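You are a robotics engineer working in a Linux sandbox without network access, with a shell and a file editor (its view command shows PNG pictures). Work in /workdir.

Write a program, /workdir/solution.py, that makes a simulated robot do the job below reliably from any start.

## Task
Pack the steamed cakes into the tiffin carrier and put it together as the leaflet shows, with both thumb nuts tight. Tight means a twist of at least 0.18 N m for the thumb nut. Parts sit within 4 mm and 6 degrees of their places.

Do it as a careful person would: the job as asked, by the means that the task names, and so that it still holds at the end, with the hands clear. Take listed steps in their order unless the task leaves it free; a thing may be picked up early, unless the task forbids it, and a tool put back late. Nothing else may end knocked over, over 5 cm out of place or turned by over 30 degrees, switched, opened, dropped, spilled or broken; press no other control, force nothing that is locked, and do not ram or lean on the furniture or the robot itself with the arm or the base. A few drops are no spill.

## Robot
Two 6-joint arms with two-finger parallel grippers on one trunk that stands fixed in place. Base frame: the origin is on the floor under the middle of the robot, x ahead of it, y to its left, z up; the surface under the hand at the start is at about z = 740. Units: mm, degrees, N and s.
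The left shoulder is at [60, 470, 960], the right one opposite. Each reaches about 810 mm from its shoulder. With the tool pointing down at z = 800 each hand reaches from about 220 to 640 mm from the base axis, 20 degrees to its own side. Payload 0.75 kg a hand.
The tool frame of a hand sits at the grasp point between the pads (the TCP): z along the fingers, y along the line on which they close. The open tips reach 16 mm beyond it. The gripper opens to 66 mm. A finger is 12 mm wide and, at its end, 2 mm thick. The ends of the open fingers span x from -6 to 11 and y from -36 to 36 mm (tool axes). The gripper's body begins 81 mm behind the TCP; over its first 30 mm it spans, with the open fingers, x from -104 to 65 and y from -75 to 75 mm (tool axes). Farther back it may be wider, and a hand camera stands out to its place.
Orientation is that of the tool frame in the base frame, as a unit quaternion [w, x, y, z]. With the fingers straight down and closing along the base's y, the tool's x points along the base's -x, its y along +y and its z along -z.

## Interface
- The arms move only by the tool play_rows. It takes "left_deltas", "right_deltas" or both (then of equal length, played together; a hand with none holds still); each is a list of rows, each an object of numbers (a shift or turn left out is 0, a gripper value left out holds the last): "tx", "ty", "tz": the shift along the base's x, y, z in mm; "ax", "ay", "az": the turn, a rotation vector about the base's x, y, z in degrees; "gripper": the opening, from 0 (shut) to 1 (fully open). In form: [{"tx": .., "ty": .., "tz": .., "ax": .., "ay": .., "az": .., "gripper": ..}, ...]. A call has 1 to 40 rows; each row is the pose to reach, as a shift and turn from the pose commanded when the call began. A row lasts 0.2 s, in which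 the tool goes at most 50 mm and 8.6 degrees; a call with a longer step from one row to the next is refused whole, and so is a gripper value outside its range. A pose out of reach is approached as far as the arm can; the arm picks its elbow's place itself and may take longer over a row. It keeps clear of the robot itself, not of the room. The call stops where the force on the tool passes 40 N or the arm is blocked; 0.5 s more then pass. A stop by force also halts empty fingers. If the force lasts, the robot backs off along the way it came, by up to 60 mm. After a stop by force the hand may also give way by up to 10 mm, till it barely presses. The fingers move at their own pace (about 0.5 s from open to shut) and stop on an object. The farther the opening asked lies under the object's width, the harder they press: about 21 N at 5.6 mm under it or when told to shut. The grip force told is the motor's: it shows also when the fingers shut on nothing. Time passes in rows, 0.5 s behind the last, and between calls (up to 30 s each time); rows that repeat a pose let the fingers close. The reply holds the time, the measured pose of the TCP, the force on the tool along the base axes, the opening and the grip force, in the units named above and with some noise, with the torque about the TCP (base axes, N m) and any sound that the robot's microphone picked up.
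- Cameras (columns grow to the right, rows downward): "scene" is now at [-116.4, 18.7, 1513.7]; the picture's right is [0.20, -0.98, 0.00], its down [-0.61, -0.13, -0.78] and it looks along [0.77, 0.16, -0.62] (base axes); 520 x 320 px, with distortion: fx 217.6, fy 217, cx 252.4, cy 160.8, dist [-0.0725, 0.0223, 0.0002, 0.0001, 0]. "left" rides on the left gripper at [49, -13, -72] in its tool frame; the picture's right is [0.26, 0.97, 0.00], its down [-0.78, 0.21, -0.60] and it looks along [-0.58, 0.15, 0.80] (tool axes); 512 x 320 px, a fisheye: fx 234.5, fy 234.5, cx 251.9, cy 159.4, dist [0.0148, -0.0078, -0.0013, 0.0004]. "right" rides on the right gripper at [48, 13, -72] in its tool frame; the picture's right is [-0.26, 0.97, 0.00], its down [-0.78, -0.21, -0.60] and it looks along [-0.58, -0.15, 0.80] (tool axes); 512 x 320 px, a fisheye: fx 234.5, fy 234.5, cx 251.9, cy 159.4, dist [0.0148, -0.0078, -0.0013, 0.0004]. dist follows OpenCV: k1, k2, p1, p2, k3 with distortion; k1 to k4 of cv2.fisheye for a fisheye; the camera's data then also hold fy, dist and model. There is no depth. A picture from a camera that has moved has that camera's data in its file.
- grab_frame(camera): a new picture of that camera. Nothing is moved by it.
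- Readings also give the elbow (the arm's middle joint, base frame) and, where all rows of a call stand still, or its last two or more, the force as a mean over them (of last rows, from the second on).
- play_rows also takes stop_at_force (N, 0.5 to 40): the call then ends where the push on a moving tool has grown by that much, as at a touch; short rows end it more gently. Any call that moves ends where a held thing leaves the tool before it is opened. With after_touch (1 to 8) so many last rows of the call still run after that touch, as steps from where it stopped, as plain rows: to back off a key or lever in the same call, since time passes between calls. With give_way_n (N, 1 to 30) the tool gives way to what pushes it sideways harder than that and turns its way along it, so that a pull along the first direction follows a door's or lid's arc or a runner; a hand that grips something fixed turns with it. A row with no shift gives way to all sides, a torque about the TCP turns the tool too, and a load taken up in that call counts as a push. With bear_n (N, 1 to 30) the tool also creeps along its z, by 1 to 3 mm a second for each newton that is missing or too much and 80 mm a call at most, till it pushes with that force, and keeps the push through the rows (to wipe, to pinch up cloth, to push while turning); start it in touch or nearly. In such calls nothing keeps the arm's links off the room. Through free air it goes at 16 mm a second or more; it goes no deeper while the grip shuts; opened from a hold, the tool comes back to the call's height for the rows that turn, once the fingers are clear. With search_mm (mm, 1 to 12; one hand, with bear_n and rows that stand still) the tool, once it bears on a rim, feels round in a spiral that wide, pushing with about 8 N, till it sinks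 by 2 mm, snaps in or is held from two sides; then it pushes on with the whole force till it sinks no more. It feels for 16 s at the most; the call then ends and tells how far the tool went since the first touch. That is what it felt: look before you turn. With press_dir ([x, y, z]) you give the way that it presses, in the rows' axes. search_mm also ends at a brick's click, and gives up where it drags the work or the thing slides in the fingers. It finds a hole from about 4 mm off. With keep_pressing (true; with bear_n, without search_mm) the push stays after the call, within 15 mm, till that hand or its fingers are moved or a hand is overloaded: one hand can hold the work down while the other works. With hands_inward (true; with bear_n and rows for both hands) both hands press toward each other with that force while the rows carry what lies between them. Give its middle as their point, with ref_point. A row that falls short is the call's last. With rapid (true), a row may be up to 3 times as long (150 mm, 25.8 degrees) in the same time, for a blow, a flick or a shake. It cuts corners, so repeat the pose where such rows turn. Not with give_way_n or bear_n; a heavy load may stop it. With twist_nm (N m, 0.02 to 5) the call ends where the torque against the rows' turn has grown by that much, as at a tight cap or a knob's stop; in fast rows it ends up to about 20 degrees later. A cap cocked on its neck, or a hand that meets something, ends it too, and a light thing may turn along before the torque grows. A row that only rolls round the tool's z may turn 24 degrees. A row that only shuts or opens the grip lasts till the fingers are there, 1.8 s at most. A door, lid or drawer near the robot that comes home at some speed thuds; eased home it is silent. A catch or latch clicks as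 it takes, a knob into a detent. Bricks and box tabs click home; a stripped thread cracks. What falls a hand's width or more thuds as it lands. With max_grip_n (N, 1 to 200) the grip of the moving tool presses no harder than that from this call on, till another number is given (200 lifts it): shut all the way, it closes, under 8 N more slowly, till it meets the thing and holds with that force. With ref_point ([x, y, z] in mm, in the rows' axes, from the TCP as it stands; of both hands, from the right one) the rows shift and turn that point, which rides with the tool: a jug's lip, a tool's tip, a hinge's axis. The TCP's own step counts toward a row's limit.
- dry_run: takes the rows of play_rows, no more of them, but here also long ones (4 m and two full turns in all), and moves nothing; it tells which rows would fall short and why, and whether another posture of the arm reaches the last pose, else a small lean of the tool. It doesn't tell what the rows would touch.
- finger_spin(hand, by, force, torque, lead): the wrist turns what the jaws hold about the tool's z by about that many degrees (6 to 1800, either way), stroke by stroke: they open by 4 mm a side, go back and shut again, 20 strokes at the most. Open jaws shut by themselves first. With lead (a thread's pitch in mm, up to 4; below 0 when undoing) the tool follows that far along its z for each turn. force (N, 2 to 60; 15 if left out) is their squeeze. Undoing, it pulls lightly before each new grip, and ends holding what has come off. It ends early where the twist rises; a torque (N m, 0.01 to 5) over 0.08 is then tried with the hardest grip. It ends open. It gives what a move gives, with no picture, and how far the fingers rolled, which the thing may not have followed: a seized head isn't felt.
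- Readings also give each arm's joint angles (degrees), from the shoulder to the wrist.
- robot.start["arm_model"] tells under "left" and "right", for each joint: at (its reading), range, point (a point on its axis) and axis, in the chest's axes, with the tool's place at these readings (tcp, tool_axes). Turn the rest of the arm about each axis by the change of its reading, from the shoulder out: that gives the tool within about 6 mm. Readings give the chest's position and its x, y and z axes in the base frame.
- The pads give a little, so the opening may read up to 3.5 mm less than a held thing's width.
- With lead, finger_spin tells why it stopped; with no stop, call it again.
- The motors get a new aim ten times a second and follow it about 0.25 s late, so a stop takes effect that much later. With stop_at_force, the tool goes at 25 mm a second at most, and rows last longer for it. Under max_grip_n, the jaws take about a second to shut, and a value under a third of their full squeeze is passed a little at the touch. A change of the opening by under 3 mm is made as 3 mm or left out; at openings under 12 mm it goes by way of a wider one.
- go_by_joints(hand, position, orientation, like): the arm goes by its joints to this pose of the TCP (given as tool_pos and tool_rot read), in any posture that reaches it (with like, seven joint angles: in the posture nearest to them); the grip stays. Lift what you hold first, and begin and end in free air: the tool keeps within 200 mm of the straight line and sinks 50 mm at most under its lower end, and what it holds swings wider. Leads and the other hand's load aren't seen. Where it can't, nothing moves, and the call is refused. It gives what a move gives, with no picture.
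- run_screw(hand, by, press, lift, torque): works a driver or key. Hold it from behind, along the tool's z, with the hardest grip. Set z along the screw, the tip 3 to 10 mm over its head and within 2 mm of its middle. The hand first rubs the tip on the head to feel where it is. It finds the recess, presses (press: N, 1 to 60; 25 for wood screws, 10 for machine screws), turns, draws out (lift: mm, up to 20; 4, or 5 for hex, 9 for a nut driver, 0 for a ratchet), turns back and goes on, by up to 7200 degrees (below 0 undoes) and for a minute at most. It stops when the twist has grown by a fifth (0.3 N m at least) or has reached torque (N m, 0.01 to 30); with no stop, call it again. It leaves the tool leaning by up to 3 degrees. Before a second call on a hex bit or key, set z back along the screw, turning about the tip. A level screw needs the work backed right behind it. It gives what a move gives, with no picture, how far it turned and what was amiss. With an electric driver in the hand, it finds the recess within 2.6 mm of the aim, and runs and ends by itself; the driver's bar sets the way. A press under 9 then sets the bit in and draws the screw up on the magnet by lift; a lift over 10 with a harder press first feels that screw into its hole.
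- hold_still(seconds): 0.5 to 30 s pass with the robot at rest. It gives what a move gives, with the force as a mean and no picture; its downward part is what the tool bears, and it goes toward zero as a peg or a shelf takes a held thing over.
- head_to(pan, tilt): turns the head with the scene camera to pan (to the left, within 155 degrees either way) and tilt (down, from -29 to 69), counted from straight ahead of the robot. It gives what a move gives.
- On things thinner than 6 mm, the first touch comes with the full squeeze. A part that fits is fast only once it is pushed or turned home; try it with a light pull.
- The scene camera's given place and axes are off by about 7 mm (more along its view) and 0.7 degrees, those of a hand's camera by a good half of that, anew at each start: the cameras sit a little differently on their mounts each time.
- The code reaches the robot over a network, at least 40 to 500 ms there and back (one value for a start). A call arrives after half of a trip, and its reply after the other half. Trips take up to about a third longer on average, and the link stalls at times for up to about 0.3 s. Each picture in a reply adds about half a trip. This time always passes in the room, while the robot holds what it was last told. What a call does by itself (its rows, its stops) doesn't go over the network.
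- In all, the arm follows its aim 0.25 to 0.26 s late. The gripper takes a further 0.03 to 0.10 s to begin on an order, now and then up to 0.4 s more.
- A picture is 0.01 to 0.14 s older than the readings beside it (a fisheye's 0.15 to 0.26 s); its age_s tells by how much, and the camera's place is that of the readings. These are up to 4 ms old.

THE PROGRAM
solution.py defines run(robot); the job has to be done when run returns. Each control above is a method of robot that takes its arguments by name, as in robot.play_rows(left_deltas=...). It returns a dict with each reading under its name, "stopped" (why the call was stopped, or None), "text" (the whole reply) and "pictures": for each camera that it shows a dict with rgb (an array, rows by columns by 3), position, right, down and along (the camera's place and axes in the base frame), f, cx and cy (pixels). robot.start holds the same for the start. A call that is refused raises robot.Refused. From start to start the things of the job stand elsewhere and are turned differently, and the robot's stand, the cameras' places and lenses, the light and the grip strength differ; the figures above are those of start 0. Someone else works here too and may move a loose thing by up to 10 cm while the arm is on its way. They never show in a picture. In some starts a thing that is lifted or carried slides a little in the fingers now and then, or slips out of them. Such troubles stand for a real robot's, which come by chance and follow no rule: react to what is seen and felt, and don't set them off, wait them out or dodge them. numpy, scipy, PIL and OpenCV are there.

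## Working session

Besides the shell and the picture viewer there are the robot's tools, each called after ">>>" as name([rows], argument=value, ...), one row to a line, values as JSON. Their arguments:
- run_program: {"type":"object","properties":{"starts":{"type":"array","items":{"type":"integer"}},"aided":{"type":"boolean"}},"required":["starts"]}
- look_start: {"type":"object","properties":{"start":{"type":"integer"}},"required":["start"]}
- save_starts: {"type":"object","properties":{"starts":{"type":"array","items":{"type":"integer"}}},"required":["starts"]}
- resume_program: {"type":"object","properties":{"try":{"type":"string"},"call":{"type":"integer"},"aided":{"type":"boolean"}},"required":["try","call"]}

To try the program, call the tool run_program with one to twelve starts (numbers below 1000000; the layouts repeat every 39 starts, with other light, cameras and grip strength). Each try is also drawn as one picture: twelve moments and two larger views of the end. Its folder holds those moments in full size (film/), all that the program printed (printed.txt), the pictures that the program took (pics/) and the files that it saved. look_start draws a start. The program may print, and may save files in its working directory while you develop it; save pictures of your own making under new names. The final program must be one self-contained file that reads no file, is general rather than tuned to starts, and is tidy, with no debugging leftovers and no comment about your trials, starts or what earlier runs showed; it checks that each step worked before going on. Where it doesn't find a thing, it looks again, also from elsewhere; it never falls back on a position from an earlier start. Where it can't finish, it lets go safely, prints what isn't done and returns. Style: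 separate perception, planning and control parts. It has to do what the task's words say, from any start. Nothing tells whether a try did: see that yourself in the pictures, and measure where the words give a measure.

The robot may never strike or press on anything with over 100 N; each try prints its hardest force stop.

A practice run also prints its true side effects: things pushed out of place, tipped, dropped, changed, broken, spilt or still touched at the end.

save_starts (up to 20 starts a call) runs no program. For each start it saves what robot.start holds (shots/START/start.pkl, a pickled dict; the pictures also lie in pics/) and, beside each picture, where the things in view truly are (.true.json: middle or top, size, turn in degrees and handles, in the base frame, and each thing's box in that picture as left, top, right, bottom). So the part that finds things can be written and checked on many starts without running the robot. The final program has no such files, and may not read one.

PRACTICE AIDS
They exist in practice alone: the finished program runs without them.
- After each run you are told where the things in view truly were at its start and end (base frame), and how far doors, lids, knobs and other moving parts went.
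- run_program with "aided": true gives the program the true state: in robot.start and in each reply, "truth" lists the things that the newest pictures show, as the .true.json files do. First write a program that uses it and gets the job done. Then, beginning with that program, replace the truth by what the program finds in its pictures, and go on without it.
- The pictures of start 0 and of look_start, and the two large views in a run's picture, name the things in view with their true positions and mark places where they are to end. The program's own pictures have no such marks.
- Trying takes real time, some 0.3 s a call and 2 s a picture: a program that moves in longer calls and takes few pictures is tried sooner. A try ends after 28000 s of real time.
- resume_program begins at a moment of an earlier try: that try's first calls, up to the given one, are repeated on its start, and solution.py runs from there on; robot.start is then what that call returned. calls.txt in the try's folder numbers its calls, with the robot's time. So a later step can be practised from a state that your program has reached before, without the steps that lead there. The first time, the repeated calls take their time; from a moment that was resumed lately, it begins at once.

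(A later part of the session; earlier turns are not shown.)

```bash
cd /workdir && cat src/a_geom.py src/b_solids.py src/c_shapes.py
```

```text
"""Packs six steamed cakes into a tiffin carrier and assembles it as its leaflet shows.

Units are mm, degrees, N and s; a pose is a 4 x 4 matrix in the robot's base frame.
The parts, in order: geometry, shapes, perception, planning, control, the job.
"""
import functools
import itertools
from collections import namedtuple

import cv2
import numpy as np
from scipy.spatial import ConvexHull, cKDTree
from scipy.spatial.transform import Rotation

# ======================================================================================
# Geometry
# ======================================================================================

UP = np.array([0.0, 0.0, 1.0])
norm = np.linalg.norm


def unit(v):
    v = np.asarray(v, float)
    return v / np.maximum(norm(v, axis=-1, keepdims=True), 1e-12)


def turn(vector):
    """Rotation matrix of a rotation vector."""
    return Rotation.from_rotvec(np.radians(vector)).as_matrix()


def turn_of(matrix):
    """Rotation vector of a rotation matrix or pose."""
    return np.degrees(Rotation.from_matrix(matrix[:3, :3]).as_rotvec())


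def about(axis, angle):
    """Rotation matrices about the x, y or z axis (0, 1 or 2), for one angle or an array of them."""
    c, s = np.cos(np.radians(angle)), np.sin(np.radians(angle))
    i, j = (axis + 1) % 3, (axis + 2) % 3
    result = np.zeros(np.shape(angle) + (3, 3))
    result[..., axis, axis] = 1
    result[..., i, i], result[..., i, j], result[..., j, i], result[..., j, j] = c, -s, s, c
    return result


def pose(position=(0, 0, 0), rotation=np.eye(3)):
    """A pose, or an array of poses from arrays of positions or rotations."""
    result = np.zeros(np.broadcast_shapes(np.shape(position)[:-1], rotation.shape[:-2]) + (4, 4))
    result[..., :3, :3], result[..., :3, 3], result[..., 3, 3] = rotation[..., :3, :3], position, 1
    return result


def flat_pose(x, y, z, yaw=0.0):
    return pose((x, y, z), about(2, yaw))


def inverse(p):
    return pose(-p[:3, :3].T @ p[:3, 3], p[:3, :3].T)


def apply(p, points):
    """Moves points by a pose, or a list of points by each of an array of poses."""
    return np.asarray(points) @ np.swapaxes(p[..., :3, :3], -1, -2) + (p[:3, 3] if p.ndim == 2 else p[..., None, :3, 3])


def shifted(p, shift):
    return pose(p[..., :3, 3] + shift, p)


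def raised(p, height):
    return shifted(p, np.multiply.outer(height, UP))


def moved(p, step):
    """The pose shifted by step[:3] and turned about its own origin by step[3:]."""
    return pose(p[:3, 3] + step[:3], turn(step[3:]) @ p[:3, :3])


def step_between(a, b):
    """The step that moves pose a to pose b."""
    return np.r_[b[:3, 3] - a[:3, 3], turn_of(b[:3, :3] @ a[:3, :3].T)]


def yaw_of(p):
    return np.degrees(np.arctan2(p[..., 1, 0], p[..., 0, 0]))


def tilt_of(p):
    return np.degrees(np.arccos(np.clip(p[..., 2, 2], -1, 1)))


def wrap(angle, period=360.0):
    return (angle + period / 2) % period - period / 2


def heading(angle):
    return about(2, angle)[..., 0]


def bearing(vector):
    return np.degrees(np.arctan2(vector[1], vector[0]))


def swing(a, b):
    """The smallest rotation that takes direction a to direction b."""
    axis = np.cross(a, b)
    return turn(unit(axis) * np.degrees(np.arctan2(norm(axis), np.dot(a, b))))


def carry_matrix(lever):
    """Maps a small step of a body at one point to its step at a point that far off."""
    result = np.eye(6)
    result[:3, 3:] = np.radians(np.cross(lever, np.eye(3)))
    return result


def root_of(covariance):
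    """Columns whose outer products sum to the covariance."""
    values, vectors = np.linalg.eigh(covariance)
    return (vectors * np.sqrt(np.abs(values)))[:, values > 1e-8]


class Chain:
    """Kinematics of one arm. Its joints: waist, shoulder, elbow, forearm roll, wrist and tool roll."""

    UPPER_ARM, FOREARM, HAND = np.array([59.55, 0.0, 300.0]), 300.0, 199.8
    LOW = np.array([-120, -60, 31, -120, 14, -168])
    HIGH = np.array([120, 66, 160, 120, 122, 168])

    def __init__(self, shoulder):
        self.shoulder = np.asarray(shoulder, float)
        self.sign = -np.sign(self.shoulder[1]) * np.array([1, 0, 0, 1, 0, 1]) + [0, 1, 1, 0, 1, 0]

    def links(self, joints):
        """The rotation after each joint, and the places of the elbow, the wrist and the TCP."""
        angles = np.moveaxis(self.sign * joints, -1, 0)
        turns = list(itertools.accumulate(map(about, (2, 1, 1, 2, 1, 2), angles), np.matmul))
        elbow = self.shoulder + turns[1] @ self.UPPER_ARM
        wrist = elbow + self.FOREARM * turns[2][..., 2]
        return turns, elbow, wrist, wrist + self.HAND * turns[5][..., 2]

    def tool(self, joints):
        turns, _, _, tcp = self.links(joints)
        return pose(tcp, turns[5])

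    def jacobian(self, joints):
        turns, elbow, wrist, tcp = self.links(joints)
        axes = self.sign[:, None] * [t[:, k] for t, k in zip(turns, (2, 1, 1, 2, 1, 2))]
        levers = tcp - [self.shoulder, self.shoulder, elbow, wrist, wrist, wrist]
        return np.hstack([np.radians(np.cross(axes, levers)), axes]).T

    def joints(self, tool):
        """Joint angles for one pose or an array of poses; the arm is straight for one out of reach."""
        x, y, z = np.moveaxis(tool[..., :3, 3] - self.HAND * tool[..., :3, 2] - self.shoulder, -1, 0)
        upper, kink = norm(self.UPPER_ARM), np.arctan2(self.UPPER_ARM[0], self.UPPER_ARM[2])
        bend = np.arccos(np.clip((x * x + y * y + z * z - upper ** 2 - self.FOREARM ** 2)
                                 / (2 * upper * self.FOREARM), -1, 1))
        lift = np.arctan2(np.hypot(x, y), z) - np.arctan2(self.FOREARM * np.sin(bend),
                                                          upper + self.FOREARM * np.cos(bend))
        waist, shoulder, elbow = np.degrees([np.arctan2(y, x), lift - kink, bend + kink])
        rest = about(1, -shoulder - elbow) @ about(2, -waist) @ tool[..., :3, :3]
        wrist = np.degrees([np.arctan2(rest[..., 1, 2], rest[..., 0, 2]), np.arccos(np.clip(rest[..., 2, 2], -1, 1)),
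                            np.arctan2(rest[..., 2, 1], -rest[..., 2, 0])])
        return np.stack([waist, shoulder, elbow, *wrist], -1) * self.sign

    def slack(self, joints):
        """How far each joint is from the nearer end of its working range."""
        return np.minimum(joints - self.LOW, self.HIGH - joints)


# ======================================================================================
# Shapes: the solids that the things and the fingers are made of
# ======================================================================================

SAMPLE_MM = 1.5


def line_samples(a, b):
    count = max(3, int(norm(b - a) / SAMPLE_MM + 0.37))
    along = (np.arange(count)[:, None] + 0.5) / count
    return a + along * (b - a), np.tile((b - a) / count, (count, 1))


class Block:
    """A convex solid given by its corners; its top may be of another material than its sides."""

    def __init__(self, corners, material, top=None):
        self.corners = np.array(corners, float)
        self.hull = ConvexHull(self.corners)
        self.planes = np.unique(self.hull.equations.round(6), axis=0)
        self.materials = np.where(self.planes[:, 2] > 0.9, MATERIAL[top or material], MATERIAL[material])
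        self.centre = self.corners.mean(0)
        self.reach = norm(self.corners - self.centre, axis=1).max()
        on = np.abs(self.corners @ self.planes[:, :3].T + self.planes[:, 3]) < 1e-2
        pairs = itertools.combinations(range(len(self.corners)), 2)
        lines = [line_samples(*self.corners[[i, j]]) for i, j in pairs if (on[i] & on[j]).sum() >= 2]
        self.samples = tuple(np.vstack(part) for part in zip(*lines))

    def edges(self, eye):
        """Points on the edges that may show from the eye, and the steps between them."""
        return self.samples

    def cast(self, eye, rays):
        """Distance to the first hit of each ray (inf for none) and the material there."""
        height = self.planes[:, :3] @ eye + self.planes[:, 3]
        slope = rays @ self.planes[:, :3].T
        cross = -height / np.where(slope == 0, 1e-12, slope)
        entries = np.where(slope < 0, cross, -np.inf)
        enter, leave = entries.max(1), np.where(slope >= 0, cross, np.inf).min(1)
        return np.where((enter < leave) & (enter > 0), enter, np.inf), self.materials[entries.argmax(1)]

    def skin(self, spacing):
        """Points all over the surface."""
        parts = []
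        for a, b, c in self.corners[self.hull.simplices]:
            count = int(max(norm(b - a), norm(c - a), norm(c - b)) / spacing) + 1
            shares = np.array([(i, j) for i in range(count + 1) for j in range(count + 1 - i)]) / count
            parts.append(a + shares @ [b - a, c - a])
        return np.vstack(parts)


def box(xs, ys, zs, material, top=None):
    return Block(list(itertools.product(xs, ys, zs)), material, top)


class Round:
    """A solid of revolution about an upright axis at (x, 0).

    Each profile entry is (radius, z, material of the surface up to the next entry).
    """

    def __init__(self, profile, x=0.0):
        self.axis = np.array([x, 0.0, 0.0])
        self.r, self.z = np.array([entry[:2] for entry in profile], float).T
        self.materials = np.array([MATERIAL[entry[2]] for entry in profile[:-1]])
        self.centre = self.axis + UP * (self.z.min() + self.z.max()) / 2
        self.reach = np.hypot(self.r.max(), np.ptp(self.z) / 2)
        circles = [self.circle(r, z) for r, z in zip(self.r, self.z) if r > 0]
        self.samples = tuple(np.vstack(part) for part in zip(*circles))

    def circle(self, radius, z):
        count = max(16, int(2 * np.pi * radius / SAMPLE_MM + 0.37))
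        angle = np.arange(count) * 2 * np.pi / count
        out = np.c_[np.cos(angle), np.sin(angle), np.zeros(count)]
        return self.axis + radius * out + z * UP, np.cross(UP, out) * 2 * np.pi * radius / count

    def edges(self, eye):
        """The circles of the profile and the outlines of the slanted surfaces."""
        eye = eye - self.axis
        parts = [self.samples]
        for r0, r1, z0, z1 in zip(self.r, self.r[1:], self.z, self.z[1:]):
            if z1 - z0 < 1:
                continue
            cosine = (r0 + (r1 - r0) / (z1 - z0) * (eye[2] - z0)) / max(norm(eye[:2]), 1e-6)
            for side in (-1, 1) if abs(cosine) < 1 else ():
                out = heading(bearing(eye) + side * np.degrees(np.arccos(cosine)))
                parts.append(line_samples(self.axis + r0 * out + z0 * UP, self.axis + r1 * out + z1 * UP))
        return tuple(np.vstack(part) for part in zip(*parts))

    def cast(self, eye, rays):
        eye = eye - self.axis
        r0, z0, dr, dz = self.r[:-1], self.z[:-1], np.diff(self.r), np.diff(self.z)
        across, rise = rays[:, :2] @ eye[:2], rays[:, 2:]
        spread, offset = (rays[:, :2] ** 2).sum(1)[:, None], eye[:2] @ eye[:2]
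        with np.errstate(all="ignore"):
            slope = dr / dz
            radius = r0 + slope * (eye[2] - z0)
            a, b = spread - (slope * rise) ** 2, across[:, None] - radius * slope * rise
            root = np.sqrt(b * b - a * (offset - radius ** 2))
            hits = np.stack([(-b - root) / a, (-b + root) / a])
            along = (eye[2] + hits * rise - z0) / dz
            level = (z0 - eye[2]) / rise
            level_along = (np.sqrt(offset + 2 * level * across[:, None] + level ** 2 * spread) - r0) / dr
            hits, along = np.where(dz == 0, level, hits), np.where(dz == 0, level_along, along)
            hits = np.where((along >= 0) & (along <= 1) & (hits > 0), hits, np.inf).min(0)
        return hits.min(1), self.materials[hits.argmin(1)]

    def skin(self, spacing):
        parts = []
        for a, b in zip(zip(self.r, self.z), zip(self.r[1:], self.z[1:])):
            levels = np.linspace(a, b, int(np.hypot(b[0] - a[0], b[1] - a[1]) / spacing) + 2)
            parts += [self.circle(radius, z)[0] for radius, z in levels]
        return np.vstack(parts)


def skin_of(solids, spacing):
    """Points on the surface of some solids, about that far apart."""
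    points = np.vstack([solid.skin(spacing) for solid in solids])
    return points[np.unique(np.rint(points / spacing), axis=0, return_index=True)[1]]


# Red, green and blue beside a work board of grey 80, and how much the brightness varies.
COLOURS = {
    "unknown": (150, 150, 150, 0.5), "robot": (35, 35, 35, 0.3),
    "board": (80, 80, 80, 0.1), "board side": (35, 35, 35, 0.4), "table": (156, 129, 99, 0.1),
    "wood": (143, 101, 68, 0.15), "wood side": (56, 38, 26, 0.2),
    "knob": (134, 96, 67, 0.1), "knob side": (100, 69, 44, 0.15),
    "steel": (169, 169, 167, 0.2), "steel side": (30, 30, 30, 0.6), "hole": (50, 50, 48, 0.5),
    "rod": (80, 68, 58, 0.4), "thread": (171, 173, 169, 0.15),
    "rim": (100, 110, 125, 0.25), "rim side": (28, 33, 50, 0.4), "enamel": (150, 146, 131, 0.15),
    "cover": (192, 193, 189, 0.15), "cover side": (125, 120, 105, 0.2),
    "ring": (175, 148, 80, 0.2), "ring side": (76, 65, 38, 0.2),
    "brass": (165, 131, 48, 0.25), "brass side": (48, 35, 9, 0.25), "tipped brass": (120, 90, 24, 0.5),
    "cup": (106, 102, 93, 0.15), "tipped cup": (170, 166, 156, 0.25),
    "green pan": (28, 68, 45, 0.15), "yellow pan": (112, 92, 34, 0.15), "pink pan": (116, 72, 77, 0.15),
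    "green cake": (122, 168, 87, 0.1), "brown cake": (94, 66, 51, 0.1), "pink cake": (183, 135, 151, 0.1)}
MATERIAL = {name: index for index, name in enumerate(COLOURS)}

TABLE_Z, BOARD_Z, BOARD_HALF = 740.0, 749.0, np.array([420.0, 160.0])
NOMINAL_YAW = -90.0                             # the board's x runs to the robot's right, its y away from it
SPAN = 76.0                                     # from the carrier's middle to each rod and lug hole
BASE_TOP, ROD_TOP, PLATE = 16.0, 187.0, 4.0     # PLATE: thickness of lugs, cover, feet and pan floors
PAN_HEIGHT, PAN_WALL, SEAT = 50.0, 61.4, 27.0   # radius of the wall's middle; offset of the ring seats
NUT_HEIGHT, CAKE_HEIGHT = 15.0, 38.0
SIDES = (-1, 1)
PANS = ("green pan", "yellow pan", "pink pan")          # from the bottom up, as on the leaflet
CAKES = ("green cake", "brown cake", "pink cake")       # two in each of those pans


def lugs(inner, top):
    plates = [box((s * inner, s * 87), (-11, 11), (top - PLATE, top - 0.1), "steel side", "steel") for s in SIDES]
    return plates + [Round([(4.2, top, "hole"), (0, top, None)], s * SPAN) for s in SIDES]


def pan_solids(colour):
    body = Round([(0, 0, colour), (61.6, 0, colour), (63.3, 47.4, "rim side"), (63.3, PAN_HEIGHT, "rim"),
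                  (59.5, PAN_HEIGHT, "enamel"), (59.5, PLATE, "enamel"), (0, PLATE, None)])
    ring = [(23.6, PLATE, "ring side"), (23.6, 11, "ring"), (20, 11, "ring side"), (20, PLATE, None)]
    return [body] + [Round(ring, s * SEAT) for s in SIDES] + lugs(62.6, PAN_HEIGHT)


def cake_solids(colour, cup="cup"):
    return [Round([(0, 0, "cup"), (17.4, 0, cup), (20.9, 22.7, colour), (21.7, 25.2, colour),
                   (20.3, 32.6, colour), (16.7, 36.6, colour), (0, CAKE_HEIGHT, None)])]


def nut_solids(face, side):
    return [Round([(0, 0, "hole"), (3, 0, face), (6.7, 0, side), (6.7, 4, face), (12.8, 4, side),
                   (12.8, NUT_HEIGHT, face), (3, NUT_HEIGHT, "hole"), (0, NUT_HEIGHT, None)])]


def gripper_solids(gap):
    """The two fingers, three pieces each, in the tool frame."""
    blade = [(8.4, -0.3, 16), (-1.6, -0.3, 16), (8.4, 0.5, 16), (-1.6, 0.5, 16), (-8.4, 9.3, -11.3),
             (19.9, 16.8, -32.8), (-6.7, 0.9, 1), (23.1, 20.5, -49.4), (23.1, 5.1, -49.4),
             (-25.1, 18.5, -57.2), (-25.1, 5.7, -57.2)]
    knuckle = [(17.9 + 10.1 * x, y, -51 + 10.1 * z) for x, z, _ in heading(np.arange(0, 360, 30)) for y in (6.9, 22.5)]
    root = list(itertools.product((-18.6, 21.2), (6.8, 22), (-85, -60.7)))
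    return [Block((np.array(piece) + [0, gap / 2, 0]) * [1, s, 1], "robot")
            for s in SIDES for piece in (blade, knuckle, root)]


SOLIDS = {
    "board": [box((-420, 420), (-160, 160), (-9, 0), "board side", "board")],
    "table": [box((-640, 640), (-205, 330), (-40, -9), "table")],
    "frame": [box((-94.3, 94.3), (-66.8, 66.8), (0, BASE_TOP - 0.6), "wood side", "wood")] + [
        Round([(2.8, BASE_TOP, "rod"), (2.8, 171, "thread"), (2.7, 186, "thread"), (2, ROD_TOP, "thread"),
               (0, ROD_TOP, None)], s * SPAN) for s in SIDES],
    "cover": [Round([(0, 0, "cover"), (63.5, 0, "cover side"), (63.5, PLATE, "cover"), (10.3, PLATE, "knob side"),
                     (10.3, 22, "knob"), (0, 22, None)])] + lugs(62.6, PLATE),
    "handle": [box((-38, 38), (-8.2, 8.2), (43.8, 58), "knob side", "knob")] + lugs(35.2, PLATE) + [
        box((s * 35.5, s * 37.5), (-7.8, 7.8), (3, 46), "unknown") for s in SIDES],
    "nut": nut_solids("brass", "brass side"),
    **{kind: pan_solids(kind) for kind in PANS},
    **{kind: cake_solids(kind) for kind in CAKES}}

# Tipped over, the small things catch the light on other faces.
TIPPED_SOLIDS = {"nut": nut_solids("tipped brass", "tipped brass"),
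                 **{kind: cake_solids(kind, "tipped cup") for kind in CAKES}}
SKINS = {kind: skin_of(solids, 3) for kind, solids in SOLIDS.items() if kind not in ("board", "table")}
```

```bash
cd /workdir && cat src/d_view.py src/e_belief.py
```

```text
# ======================================================================================
# Perception: pictures, and fitting the shapes to them
# ======================================================================================

MEAN_COLOUR = np.array([entry[:3] for entry in COLOURS.values()], float)
COLOUR_SPREAD = [entry[3] for entry in COLOURS.values()]
MISFIT = 9.0


def camera_pose(picture):
    """Where the robot reads its camera to be; z runs along the view."""
    axes = np.column_stack([picture[name] for name in ("right", "down", "along")])
    return pose(picture["position"], Rotation.from_matrix(axes).as_matrix())


class View:
    """One picture with its lens, and the estimated pose of the camera that took it."""

    def __init__(self, picture, camera):
        self.raw = np.asarray(picture["rgb"], np.float32)
        self.image = self.raw
        self.focal = np.array([picture["f"], picture.get("fy", picture["f"])])
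        self.middle = np.array([picture["cx"], picture["cy"]])
        self.fisheye = picture.get("model") == "fisheye"
        dist = np.r_[picture.get("dist", []), np.zeros(5)]
        self.dist = dist[:4] if self.fisheye else dist[[0, 1, 4]]
        self.camera = camera
        self.grid = np.dstack(np.meshgrid(*map(np.arange, self.raw.shape[1::-1])))
        self.free = np.ones(self.raw.shape[:2], bool)
        self.misfits = {}

    @property
    def pose(self):
        return self.camera.pose

    def bent(self, x):
        return x * (1 + sum(k * x ** (2 * i + 2) for i, k in enumerate(self.dist)))

    def project_local(self, points):
        side = np.maximum(np.hypot(points[..., 0], points[..., 1]), 1e-9)
        angle = np.minimum(np.arctan2(side, points[..., 2]), 1.45 if self.fisheye else 1.15)
        radius = self.bent(angle if self.fisheye else np.tan(angle))
        return points[..., :2] * (radius / side)[..., None] * self.focal + self.middle

    def project(self, points):
        return self.project_local(apply(inverse(self.pose), points))

    def rays(self, pixels):
        """Directions in the base frame."""
        flat = (np.asarray(pixels, float) - self.middle) / self.focal
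        radius = np.maximum(norm(flat, axis=-1), 1e-9)
        x = radius.copy()
        for _ in range(8):
            x += radius - self.bent(x)
        angle = x if self.fisheye else np.arctan(x)
        local = np.concatenate([flat * (np.sin(angle) / radius)[..., None], np.cos(angle)[..., None]], -1)
        return local @ self.pose[:3, :3].T

    def on_plane(self, pixels, z):
        rays = self.rays(pixels)
        return self.pose[:3, 3] + rays * ((z - self.pose[2, 3]) / np.minimum(rays[..., 2:], -1e-3))

    def inside(self, pixels, margin=2):
        size = np.array(self.raw.shape[1::-1])
        ok = ((pixels >= margin) & (pixels <= size - 1 - margin)).all(-1)
        return ok & (norm(pixels - self.middle, axis=-1) < 250 - margin) if self.fisheye else ok

    def shows(self, pixels, margin=2):
        """Whether the pixels lie in the picture and clear of the robot."""
        ok = self.inside(pixels, margin)
        index = np.where(ok[..., None], np.rint(pixels), 0).astype(int)
        return ok & self.free[index[..., 1], index[..., 0]]

    def sample(self, pixels, image=None):
        image = self.image if image is None else image
        flat = pixels.reshape(-1, 2).astype(np.float32)
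        padded = np.vstack([flat, np.zeros((256 - len(flat) % 256, 2), np.float32)]).reshape(-1, 256, 2)
        values = cv2.remap(image, padded, None, cv2.INTER_LINEAR, borderMode=cv2.BORDER_REPLICATE)
        return values.reshape((-1,) + image.shape[2:])[:len(flat)].reshape(pixels.shape[:-1] + image.shape[2:])

    def misfit(self, material):
        """How badly the colour of each pixel suits a material, from 0 to MISFIT."""
        if material not in self.misfits:
            colour, spread = MEAN_COLOUR[material], COLOUR_SPREAD[material]
            along = np.maximum(self.image @ np.float32(unit(colour)), 1)
            off = np.maximum((self.image ** 2).sum(2) - along ** 2, 0)
            value = off / (((0.04 + 0.08 * spread) * along) ** 2 + 16) + (np.log(along / norm(colour)) / (spread + 0.15)) ** 2
            self.misfits[material] = np.minimum(value, 3 if material == MATERIAL["unknown"] else MISFIT)
        return self.misfits[material]

    def misfit_at(self, pixels, materials):
        """The same for an array of pixels, with one material for each entry along its last axis."""
        result = np.zeros(pixels.shape[:-1])
        for material in np.unique(materials):
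            result[..., materials == material] = self.sample(pixels[..., materials == material, :], self.misfit(material))
        return result

    def hide(self, outlines, margin):
        """Marks the pixels behind some convex bodies, each given by points on it."""
        covered = np.zeros(self.free.shape, np.uint8)
        for points in outlines:
            local = apply(inverse(self.pose), points)
            if (local[:, 2] > 0).sum() > 2:
                pixels = np.rint(self.project_local(local[local[:, 2] > 0])).astype(np.int32)
                cv2.fillConvexPoly(covered, cv2.convexHull(pixels), 1)
        self.free &= cv2.dilate(covered, np.ones((2 * margin + 1,) * 2, np.uint8)) == 0


def cast(things, eye, rays):
    """Per ray: the distance to the first thing, that thing's index and the material."""
    depth = np.full(len(rays), np.inf)
    owner = np.full(len(rays), -1)
    material = np.full(len(rays), MATERIAL["unknown"])
    for index, thing in enumerate(things):
        at = thing.pose
        local_eye, local_rays = apply(inverse(at), eye), rays @ at[:3, :3]
        for solid in thing.solids:
            to_centre = solid.centre - local_eye
            grazing = to_centre @ to_centre - solid.reach ** 2
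            near = np.flatnonzero(local_rays @ to_centre > (np.sqrt(grazing) if grazing > 0 else -np.inf))
            if len(near):
                distance, hit = solid.cast(local_eye, local_rays[near])
                first = distance < depth[near]
                near = near[first]
                depth[near], owner[near], material[near] = distance[first], index, hit[first]
    return depth, owner, material


def visible_edges(view, things, chosen, spacing=3.0):
    """Edge points of the chosen things that should show, with the materials on both sides."""
    eye = view.pose[:3, 3]
    parts = []
    for thing in chosen:
        index, at = things.index(thing), thing.pose
        edges = [solid.edges(apply(inverse(at), eye)) for solid in thing.solids]
        piece = np.repeat(np.arange(len(edges)), [len(points) for points, _ in edges])
        local, steps = (np.vstack(part) for part in zip(*edges))
        pixels = view.project(apply(at, local))
        tangent = view.project(apply(at, local + steps)) - pixels
        travelled = np.cumsum(np.minimum(norm(tangent, axis=1), spacing)) // spacing
        keep = np.flatnonzero((np.diff(travelled, prepend=-1) > 0) & view.shows(pixels, 4))
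        parts.append((np.full(len(keep), index), 20 * index + piece[keep], local[keep], pixels[keep],
                      unit(tangent[keep] @ [[0, 1], [-1, 0]]), norm(apply(at, local[keep]) - eye, axis=1)))
    owner, piece, local, pixels, normal, distance = (np.concatenate(part) for part in zip(*parts))
    probes = pixels + np.array([-0.9, 0.9, -3.2, 3.2])[:, None, None] * normal
    depth, hit, material = (a.reshape(4, -1) for a in cast(things, eye, view.rays(probes.reshape(-1, 2))))
    depth, mine, slack = depth[:2] - distance, hit[:2] == owner, 3 + 0.035 * distance
    keep = (mine & (np.abs(depth) < 3 * slack)).any(0) & (material[0] != material[1])
    keep &= (depth.max(0) > -0.4 * slack) & (mine | (depth > -0.3 * slack)).all(0) & (depth.min(0) > -3 * slack)
    shades = np.einsum("knc,nc->kn", MEAN_COLOUR[material], CONTRAST[material[0], material[1]])
    keep &= np.maximum(shades[0] - shades[2], shades[3] - shades[1]) <= 0.7 * (shades[1] - shades[0])
    return dict(owner=owner[keep], piece=piece[keep], local=local[keep], pixels=pixels[keep], normal=normal[keep],
                material=material[:2].T[keep])


def match_edges(view, edges, reach):
    """Finds each edge along its normal; gives the offsets and how clear the finds are."""
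    offsets = np.arange(-reach - 2, reach + 2.1, 0.5)
    normal = edges["normal"]
    tangent = normal @ [[0, 1], [-1, 0]]
    line = edges["pixels"][:, None] + offsets[:, None] * normal[:, None]
    profile = sum(view.sample(line + k * tangent[:, None]) for k in (-1, 0, 1)) / 3
    step = (profile[:, 6:] + profile[:, 5:-1] + profile[:, 4:-2] - profile[:, 2:-4] - profile[:, 1:-5] - profile[:, :-6]) / 3
    offsets, line = offsets[3:-3], line[:, 3:-3]
    first, second = edges["material"].T
    expected = CONTRAST[first, second]
    signed = np.einsum("nlc,nc->nl", step, expected)
    strength = np.where(expected.any(1)[:, None], signed, norm(step, axis=2)) * view.shows(line, 3)
    inner = strength[:, 1:-1]
    peak = (inner >= strength[:, :-2]) & (inner > strength[:, 2:]) & (inner > 5)
    score = np.where(peak, np.sqrt(np.abs(inner)) * np.exp(-0.5 * (offsets[1:-1] / (0.7 * reach)) ** 2), 0)
    rows, best = np.arange(len(score)), score.argmax(1) + 1
    before, at, after = (strength[rows, best + k] for k in (-1, 0, 1))
    fine = 0.25 * (before - after) / np.minimum(before - 2 * at + after, -1e-6)
    return offsets[best] + np.clip(fine, -0.5, 0.5), np.where(score.max(1) > 0, np.clip(at / 30, 0, 1), 0)


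def contrast_table():
    """For each pair of materials, the colour direction that tells them apart best."""
    scatter = [np.outer(colour, colour) * spread ** 2 + np.eye(3) * 14 ** 2 for *colour, spread in COLOURS.values()]
    table = np.zeros((len(scatter), len(scatter), 3))
    for i, j in itertools.permutations(range(len(scatter)), 2):
        if MATERIAL["unknown"] not in (i, j) or MATERIAL["robot"] in (i, j):
            both = scatter[i] + scatter[j]
            table[i, j] = unit(np.linalg.solve(0.25 * both + np.eye(3) * 15 ** 2, MEAN_COLOUR[j] - MEAN_COLOUR[i]))
    return table


CONTRAST = contrast_table()


def edge_maps(view, edges, reach):
    """For each edge point, a map of how much the picture around it looks like that edge."""
    smooth = cv2.GaussianBlur(view.image, (0, 0), 0.8)
    slopes = np.dstack([cv2.Sobel(smooth, cv2.CV_32F, 1, 0), cv2.Sobel(smooth, cv2.CV_32F, 0, 1)]) / 8
    slopes /= norm(slopes, axis=2, keepdims=True) + 4
    seen = view.shows(view.grid)
    padded = np.pad(slopes * seen[..., None], ((reach, reach), (reach, reach), (0, 0)))
    hidden = np.pad(~seen, reach, constant_values=True)
    maps = []
    for (u, v), normal, pair in zip(np.rint(edges["pixels"]).astype(int), edges["normal"], edges["material"]):
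        window = np.s_[v:v + 2 * reach + 1, u:u + 2 * reach + 1]
        across = padded[window][..., :3] * np.float32(normal[0]) + padded[window][..., 3:] * np.float32(normal[1])
        expected = CONTRAST[tuple(pair)].astype(np.float32)
        likeness = np.maximum(across @ expected, 0) ** 2 if expected.any() else 0.6 * (across ** 2).sum(2)
        maps.append(np.where(hidden[window], 0.12, likeness))
    return np.array(maps, np.float32)


class Node:
    """Something whose pose is estimated: it rides on a parent, or stands in the room if that is None."""

    solids = ()

    def __init__(self, local, parent=None):
        self.local, self.parent, self.slot = local, parent, None

    @property
    def pose(self):
        return self.local if self.parent is None else self.parent.pose @ self.local

    @property
    def place(self):
        return self.pose[:3, 3]

    def nudged(self, local, step):
        return moved(local, step)

    def effect(self):
        """How a small step of the node, in its parent's axes, moves it in the room."""
        return np.eye(6) if self.parent is None else np.kron(np.eye(2), self.parent.pose[:3, :3])

    def rides_on(self, other):
        """Whether this is the other node, or moves with it."""
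        return self is other or self.parent is not None and self.parent.rides_on(other)


class Thing(Node):
    """The board, the table, a cake or a part of the carrier."""

    def __init__(self, kind):
        super().__init__(np.eye(4))
        self.kind, self.family, self.found = kind, kind.split()[-1], False
        self.small, self.failures = kind in TIPPED_SOLIDS, 0

    @property
    def solids(self):
        return (TIPPED_SOLIDS if self.small and tilt_of(self.pose) > 38 else SOLIDS)[self.kind]

    def spread(self, across, up=0.0, tilt=0.0, yaw=0.0):
        """Steps for Belief.loosen; a round thing gets none about its own axis."""
        steps = np.diag(np.array([across, across, up, tilt, tilt, tilt if self.small else yaw], float))
        if self.small:
            steps[3:, 3:] -= tilt * np.outer(self.local[:3, 2], self.local[:3, 2])
        return steps


class Linkage(Node):
    """An arm's tool, known from the readings and the estimated errors of the six joint angles."""

    def __init__(self, chain):
        super().__init__(np.zeros(6))
        self.chain, self.joints, self.read = chain, None, None
        self.known = None, None, None

    @property
    def pose(self):
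        if self.known[0] is not self.local or self.known[1] is not self.read:
            change = self.chain.tool(self.joints + self.local) @ inverse(self.chain.tool(self.joints))
            self.known = self.local, self.read, change @ self.read
        return self.known[2]

    def nudged(self, local, step):
        return local + step

    def effect(self):
        return self.chain.jacobian(self.joints + self.local)


class Belief:
    """The nodes and the joint covariance of their errors, six numbers each: a Kalman filter."""

    def __init__(self):
        self.nodes = []
        self.covariance = np.zeros((0, 0))

    def add(self, node, spread):
        self.covariance = np.pad(self.covariance, (0, 6))
        node.slot = slice(6 * len(self.nodes), 6 * len(self.nodes) + 6)
        self.nodes.append(node)
        self.loosen(node, spread)
        return node

    def loosen(self, node, spread):
        """Adds doubt: six standard deviations of the node's own step, or a matrix of such steps."""
        modes = np.diag(spread) if np.ndim(spread) == 1 else spread
        self.covariance[node.slot, node.slot] += modes @ modes.T

    def fade(self, node, share):
        """Keeps only a share of what the node's error has in common with its past."""
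        self.covariance[node.slot] *= share
        self.covariance[:, node.slot] *= share

    def put(self, node, local, spread, parent=None):
        """Starts afresh on a node's pose."""
        node.local, node.parent = local, parent
        self.fade(node, 0)
        self.loosen(node, spread)

    def slope(self, node):
        """How the errors of all nodes move this one in the room."""
        result = np.zeros((6, len(self.covariance))) if node.parent is None else self.carried(node.parent, node.place)
        result[:, node.slot] = node.effect()
        return result

    def carried(self, node, point):
        """How the errors move a point that rides on the node."""
        return carry_matrix(point - node.place) @ self.slope(node)

    def attach(self, node, parent):
        """Lets the node ride on another parent from now on, where it is."""
        at, slope = node.pose, self.slope(node)
        node.parent = parent
        node.local = at if parent is None else inverse(parent.pose) @ at
        change = np.eye(len(self.covariance))
        change[node.slot] = node.effect().T @ (slope if parent is None else slope - self.carried(parent, at[:3, 3]))
        self.covariance = change @ self.covariance @ change.T

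    def doubt(self, node, other, point=None):
        """Standard deviations of where a point of one node is, and how it is turned, beside another."""
        point = node.place if point is None else point
        slope = self.carried(node, point) - self.carried(other, point)
        return np.sqrt(np.abs(np.diag(slope @ self.covariance @ slope.T)))

    def saved(self):
        return [node.local for node in self.nodes], self.covariance.copy()

    def restore(self, saved, steps=None):
        self.covariance = saved[1].copy()
        for node, local in zip(self.nodes, saved[0]):
            node.local = local if steps is None else node.nudged(local, steps[node.slot])


class Fit:
    """Corrects the belief by one picture, matching the edges of the chosen things.

    The other things only hide what lies behind them.
    """

    EDGES_PER_PIECE = 60    # the errors along one solid's edges do not average out beyond so many

    def __init__(self, belief, view, things, chosen):
        self.belief, self.view, self.things, self.chosen = belief, view, list(things), list(chosen)
        self.before = belief.saved()
        self.modes = root_of(belief.covariance)
        self.x = np.zeros(self.modes.shape[1])
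        self.spread = np.eye(len(self.x))
        self.edges, self.good = None, None

    def set(self, x):
        self.x = x
        self.belief.restore(self.before, self.modes @ x)

    def slopes(self, edges):
        """How each mode of the belief moves each edge point in the picture."""
        result = np.zeros((len(edges["owner"]), 2, len(self.x)))
        camera = self.view.camera
        for index in np.unique(edges["owner"]):
            thing, mine = self.things[index], edges["owner"] == index
            points = apply(thing.pose, edges["local"][mine])
            gains = (self.view.project(points[:, None] + 0.01 * np.eye(3)) - edges["pixels"][mine, None]) * 100
            gains = gains.transpose(0, 2, 1)
            gains = np.dstack([gains, np.radians(np.cross((points - thing.place)[:, None], gains))])
            result[mine] = gains @ ((self.belief.slope(thing) - self.belief.carried(camera, thing.place)) @ self.modes)
        return result

    def search(self, particles=800):
        """Looks for the best match anywhere within the belief's doubt."""
        edges = visible_edges(self.view, self.things, self.chosen)
        if len(edges["owner"]) < 8:
            return self
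        edges = {key: value[::len(value) // 300 + 1] for key, value in edges.items()}
        slopes = self.slopes(edges)
        reach = int(min(2.5 * np.percentile(norm(slopes, axis=2), 80), 45))
        if reach < 3:
            return self
        count, reach = len(slopes), max(reach, 6)
        stiffness, axes = np.linalg.eigh(np.einsum("nik,nil->kl", slopes, slopes) / count)
        main = np.flatnonzero(stiffness > min(0.5, stiffness[-1] / 2))[-9:]
        stiffness, axes = stiffness[main], axes[:, main]
        slopes = (slopes @ axes).reshape(2 * count, -1)
        maps, rng = edge_maps(self.view, edges, reach), np.random.default_rng(0)
        crowd = np.vstack([np.zeros(len(main)), 1.2 * rng.normal(size=(3 * particles, len(main)))])
        for blur in [b for b in (7, 5, 4, 3, 2, 1.5, 1, 0.7) if b <= 0.4 * reach]:
            size = 2 * int(0.6 * blur) + 1
            stack = cv2.dilate(maps.reshape(-1, maps.shape[2]), np.ones((size, size), np.uint8))
            stack = cv2.GaussianBlur(stack, (0, 0), 0.5 * blur).reshape(maps.shape)
            stride = 1 / np.sqrt(stiffness / (0.5 * blur) ** 2 + 6)
            for _ in range(3):
                at = np.clip(np.rint(slopes @ crowd.T).astype(int) + reach, 0, 2 * reach)
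                score = stack[np.arange(count)[:, None], at[1::2], at[::2]].mean(0)
                best = crowd[np.argsort(0.002 * ((crowd + self.x @ axes) ** 2).sum(1) - score)[:particles // 16]]
                crowd = np.repeat(best, 15, 0)
                crowd = np.vstack([best, crowd + stride * rng.normal(size=crowd.shape)])
        self.set(self.x + axes @ crowd[0])
        return self

    def refine(self, reaches=(4, 3, 2, 2)):
        """Pulls the edges onto the picture's, paying less and less heed to strays."""
        for reach in reaches:
            edges = visible_edges(self.view, self.things, self.chosen)
            offset, clearness = match_edges(self.view, edges, reach)
            slopes = np.einsum("ni,nik->nk", edges["normal"], self.slopes(edges))
            share = 1 / (1 + np.bincount(edges["piece"])[edges["piece"]] / self.EDGES_PER_PIECE)
            step = np.zeros(len(self.x))
            for scale in (0.6 * reach, 0.4 * reach, 0.3 * reach):
                weight = 2 * share * clearness / (1 + ((offset - slopes @ step) / scale) ** 2) ** 2
                self.spread = np.linalg.inv(slopes.T * weight @ slopes + np.eye(len(step)))
                step = self.spread @ (slopes.T @ (weight * offset) - self.x)
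            self.set(self.x + step)
            self.edges, self.good = edges, (clearness > 0.25) & (np.abs(offset - slopes @ step) < 1.3)
        return self

    def support(self, *things):
        """How many edge points of these things should show, and which share of them was found."""
        mine = np.isin(self.edges["owner"], [self.things.index(thing) for thing in things])
        return mine.sum(), self.good[mine].sum() / max(mine.sum(), 1)

    def keep(self):
        self.set(self.x)
        self.belief.covariance = self.modes @ self.spread @ self.modes.T

    def undo(self):
        self.belief.restore(self.before)
```

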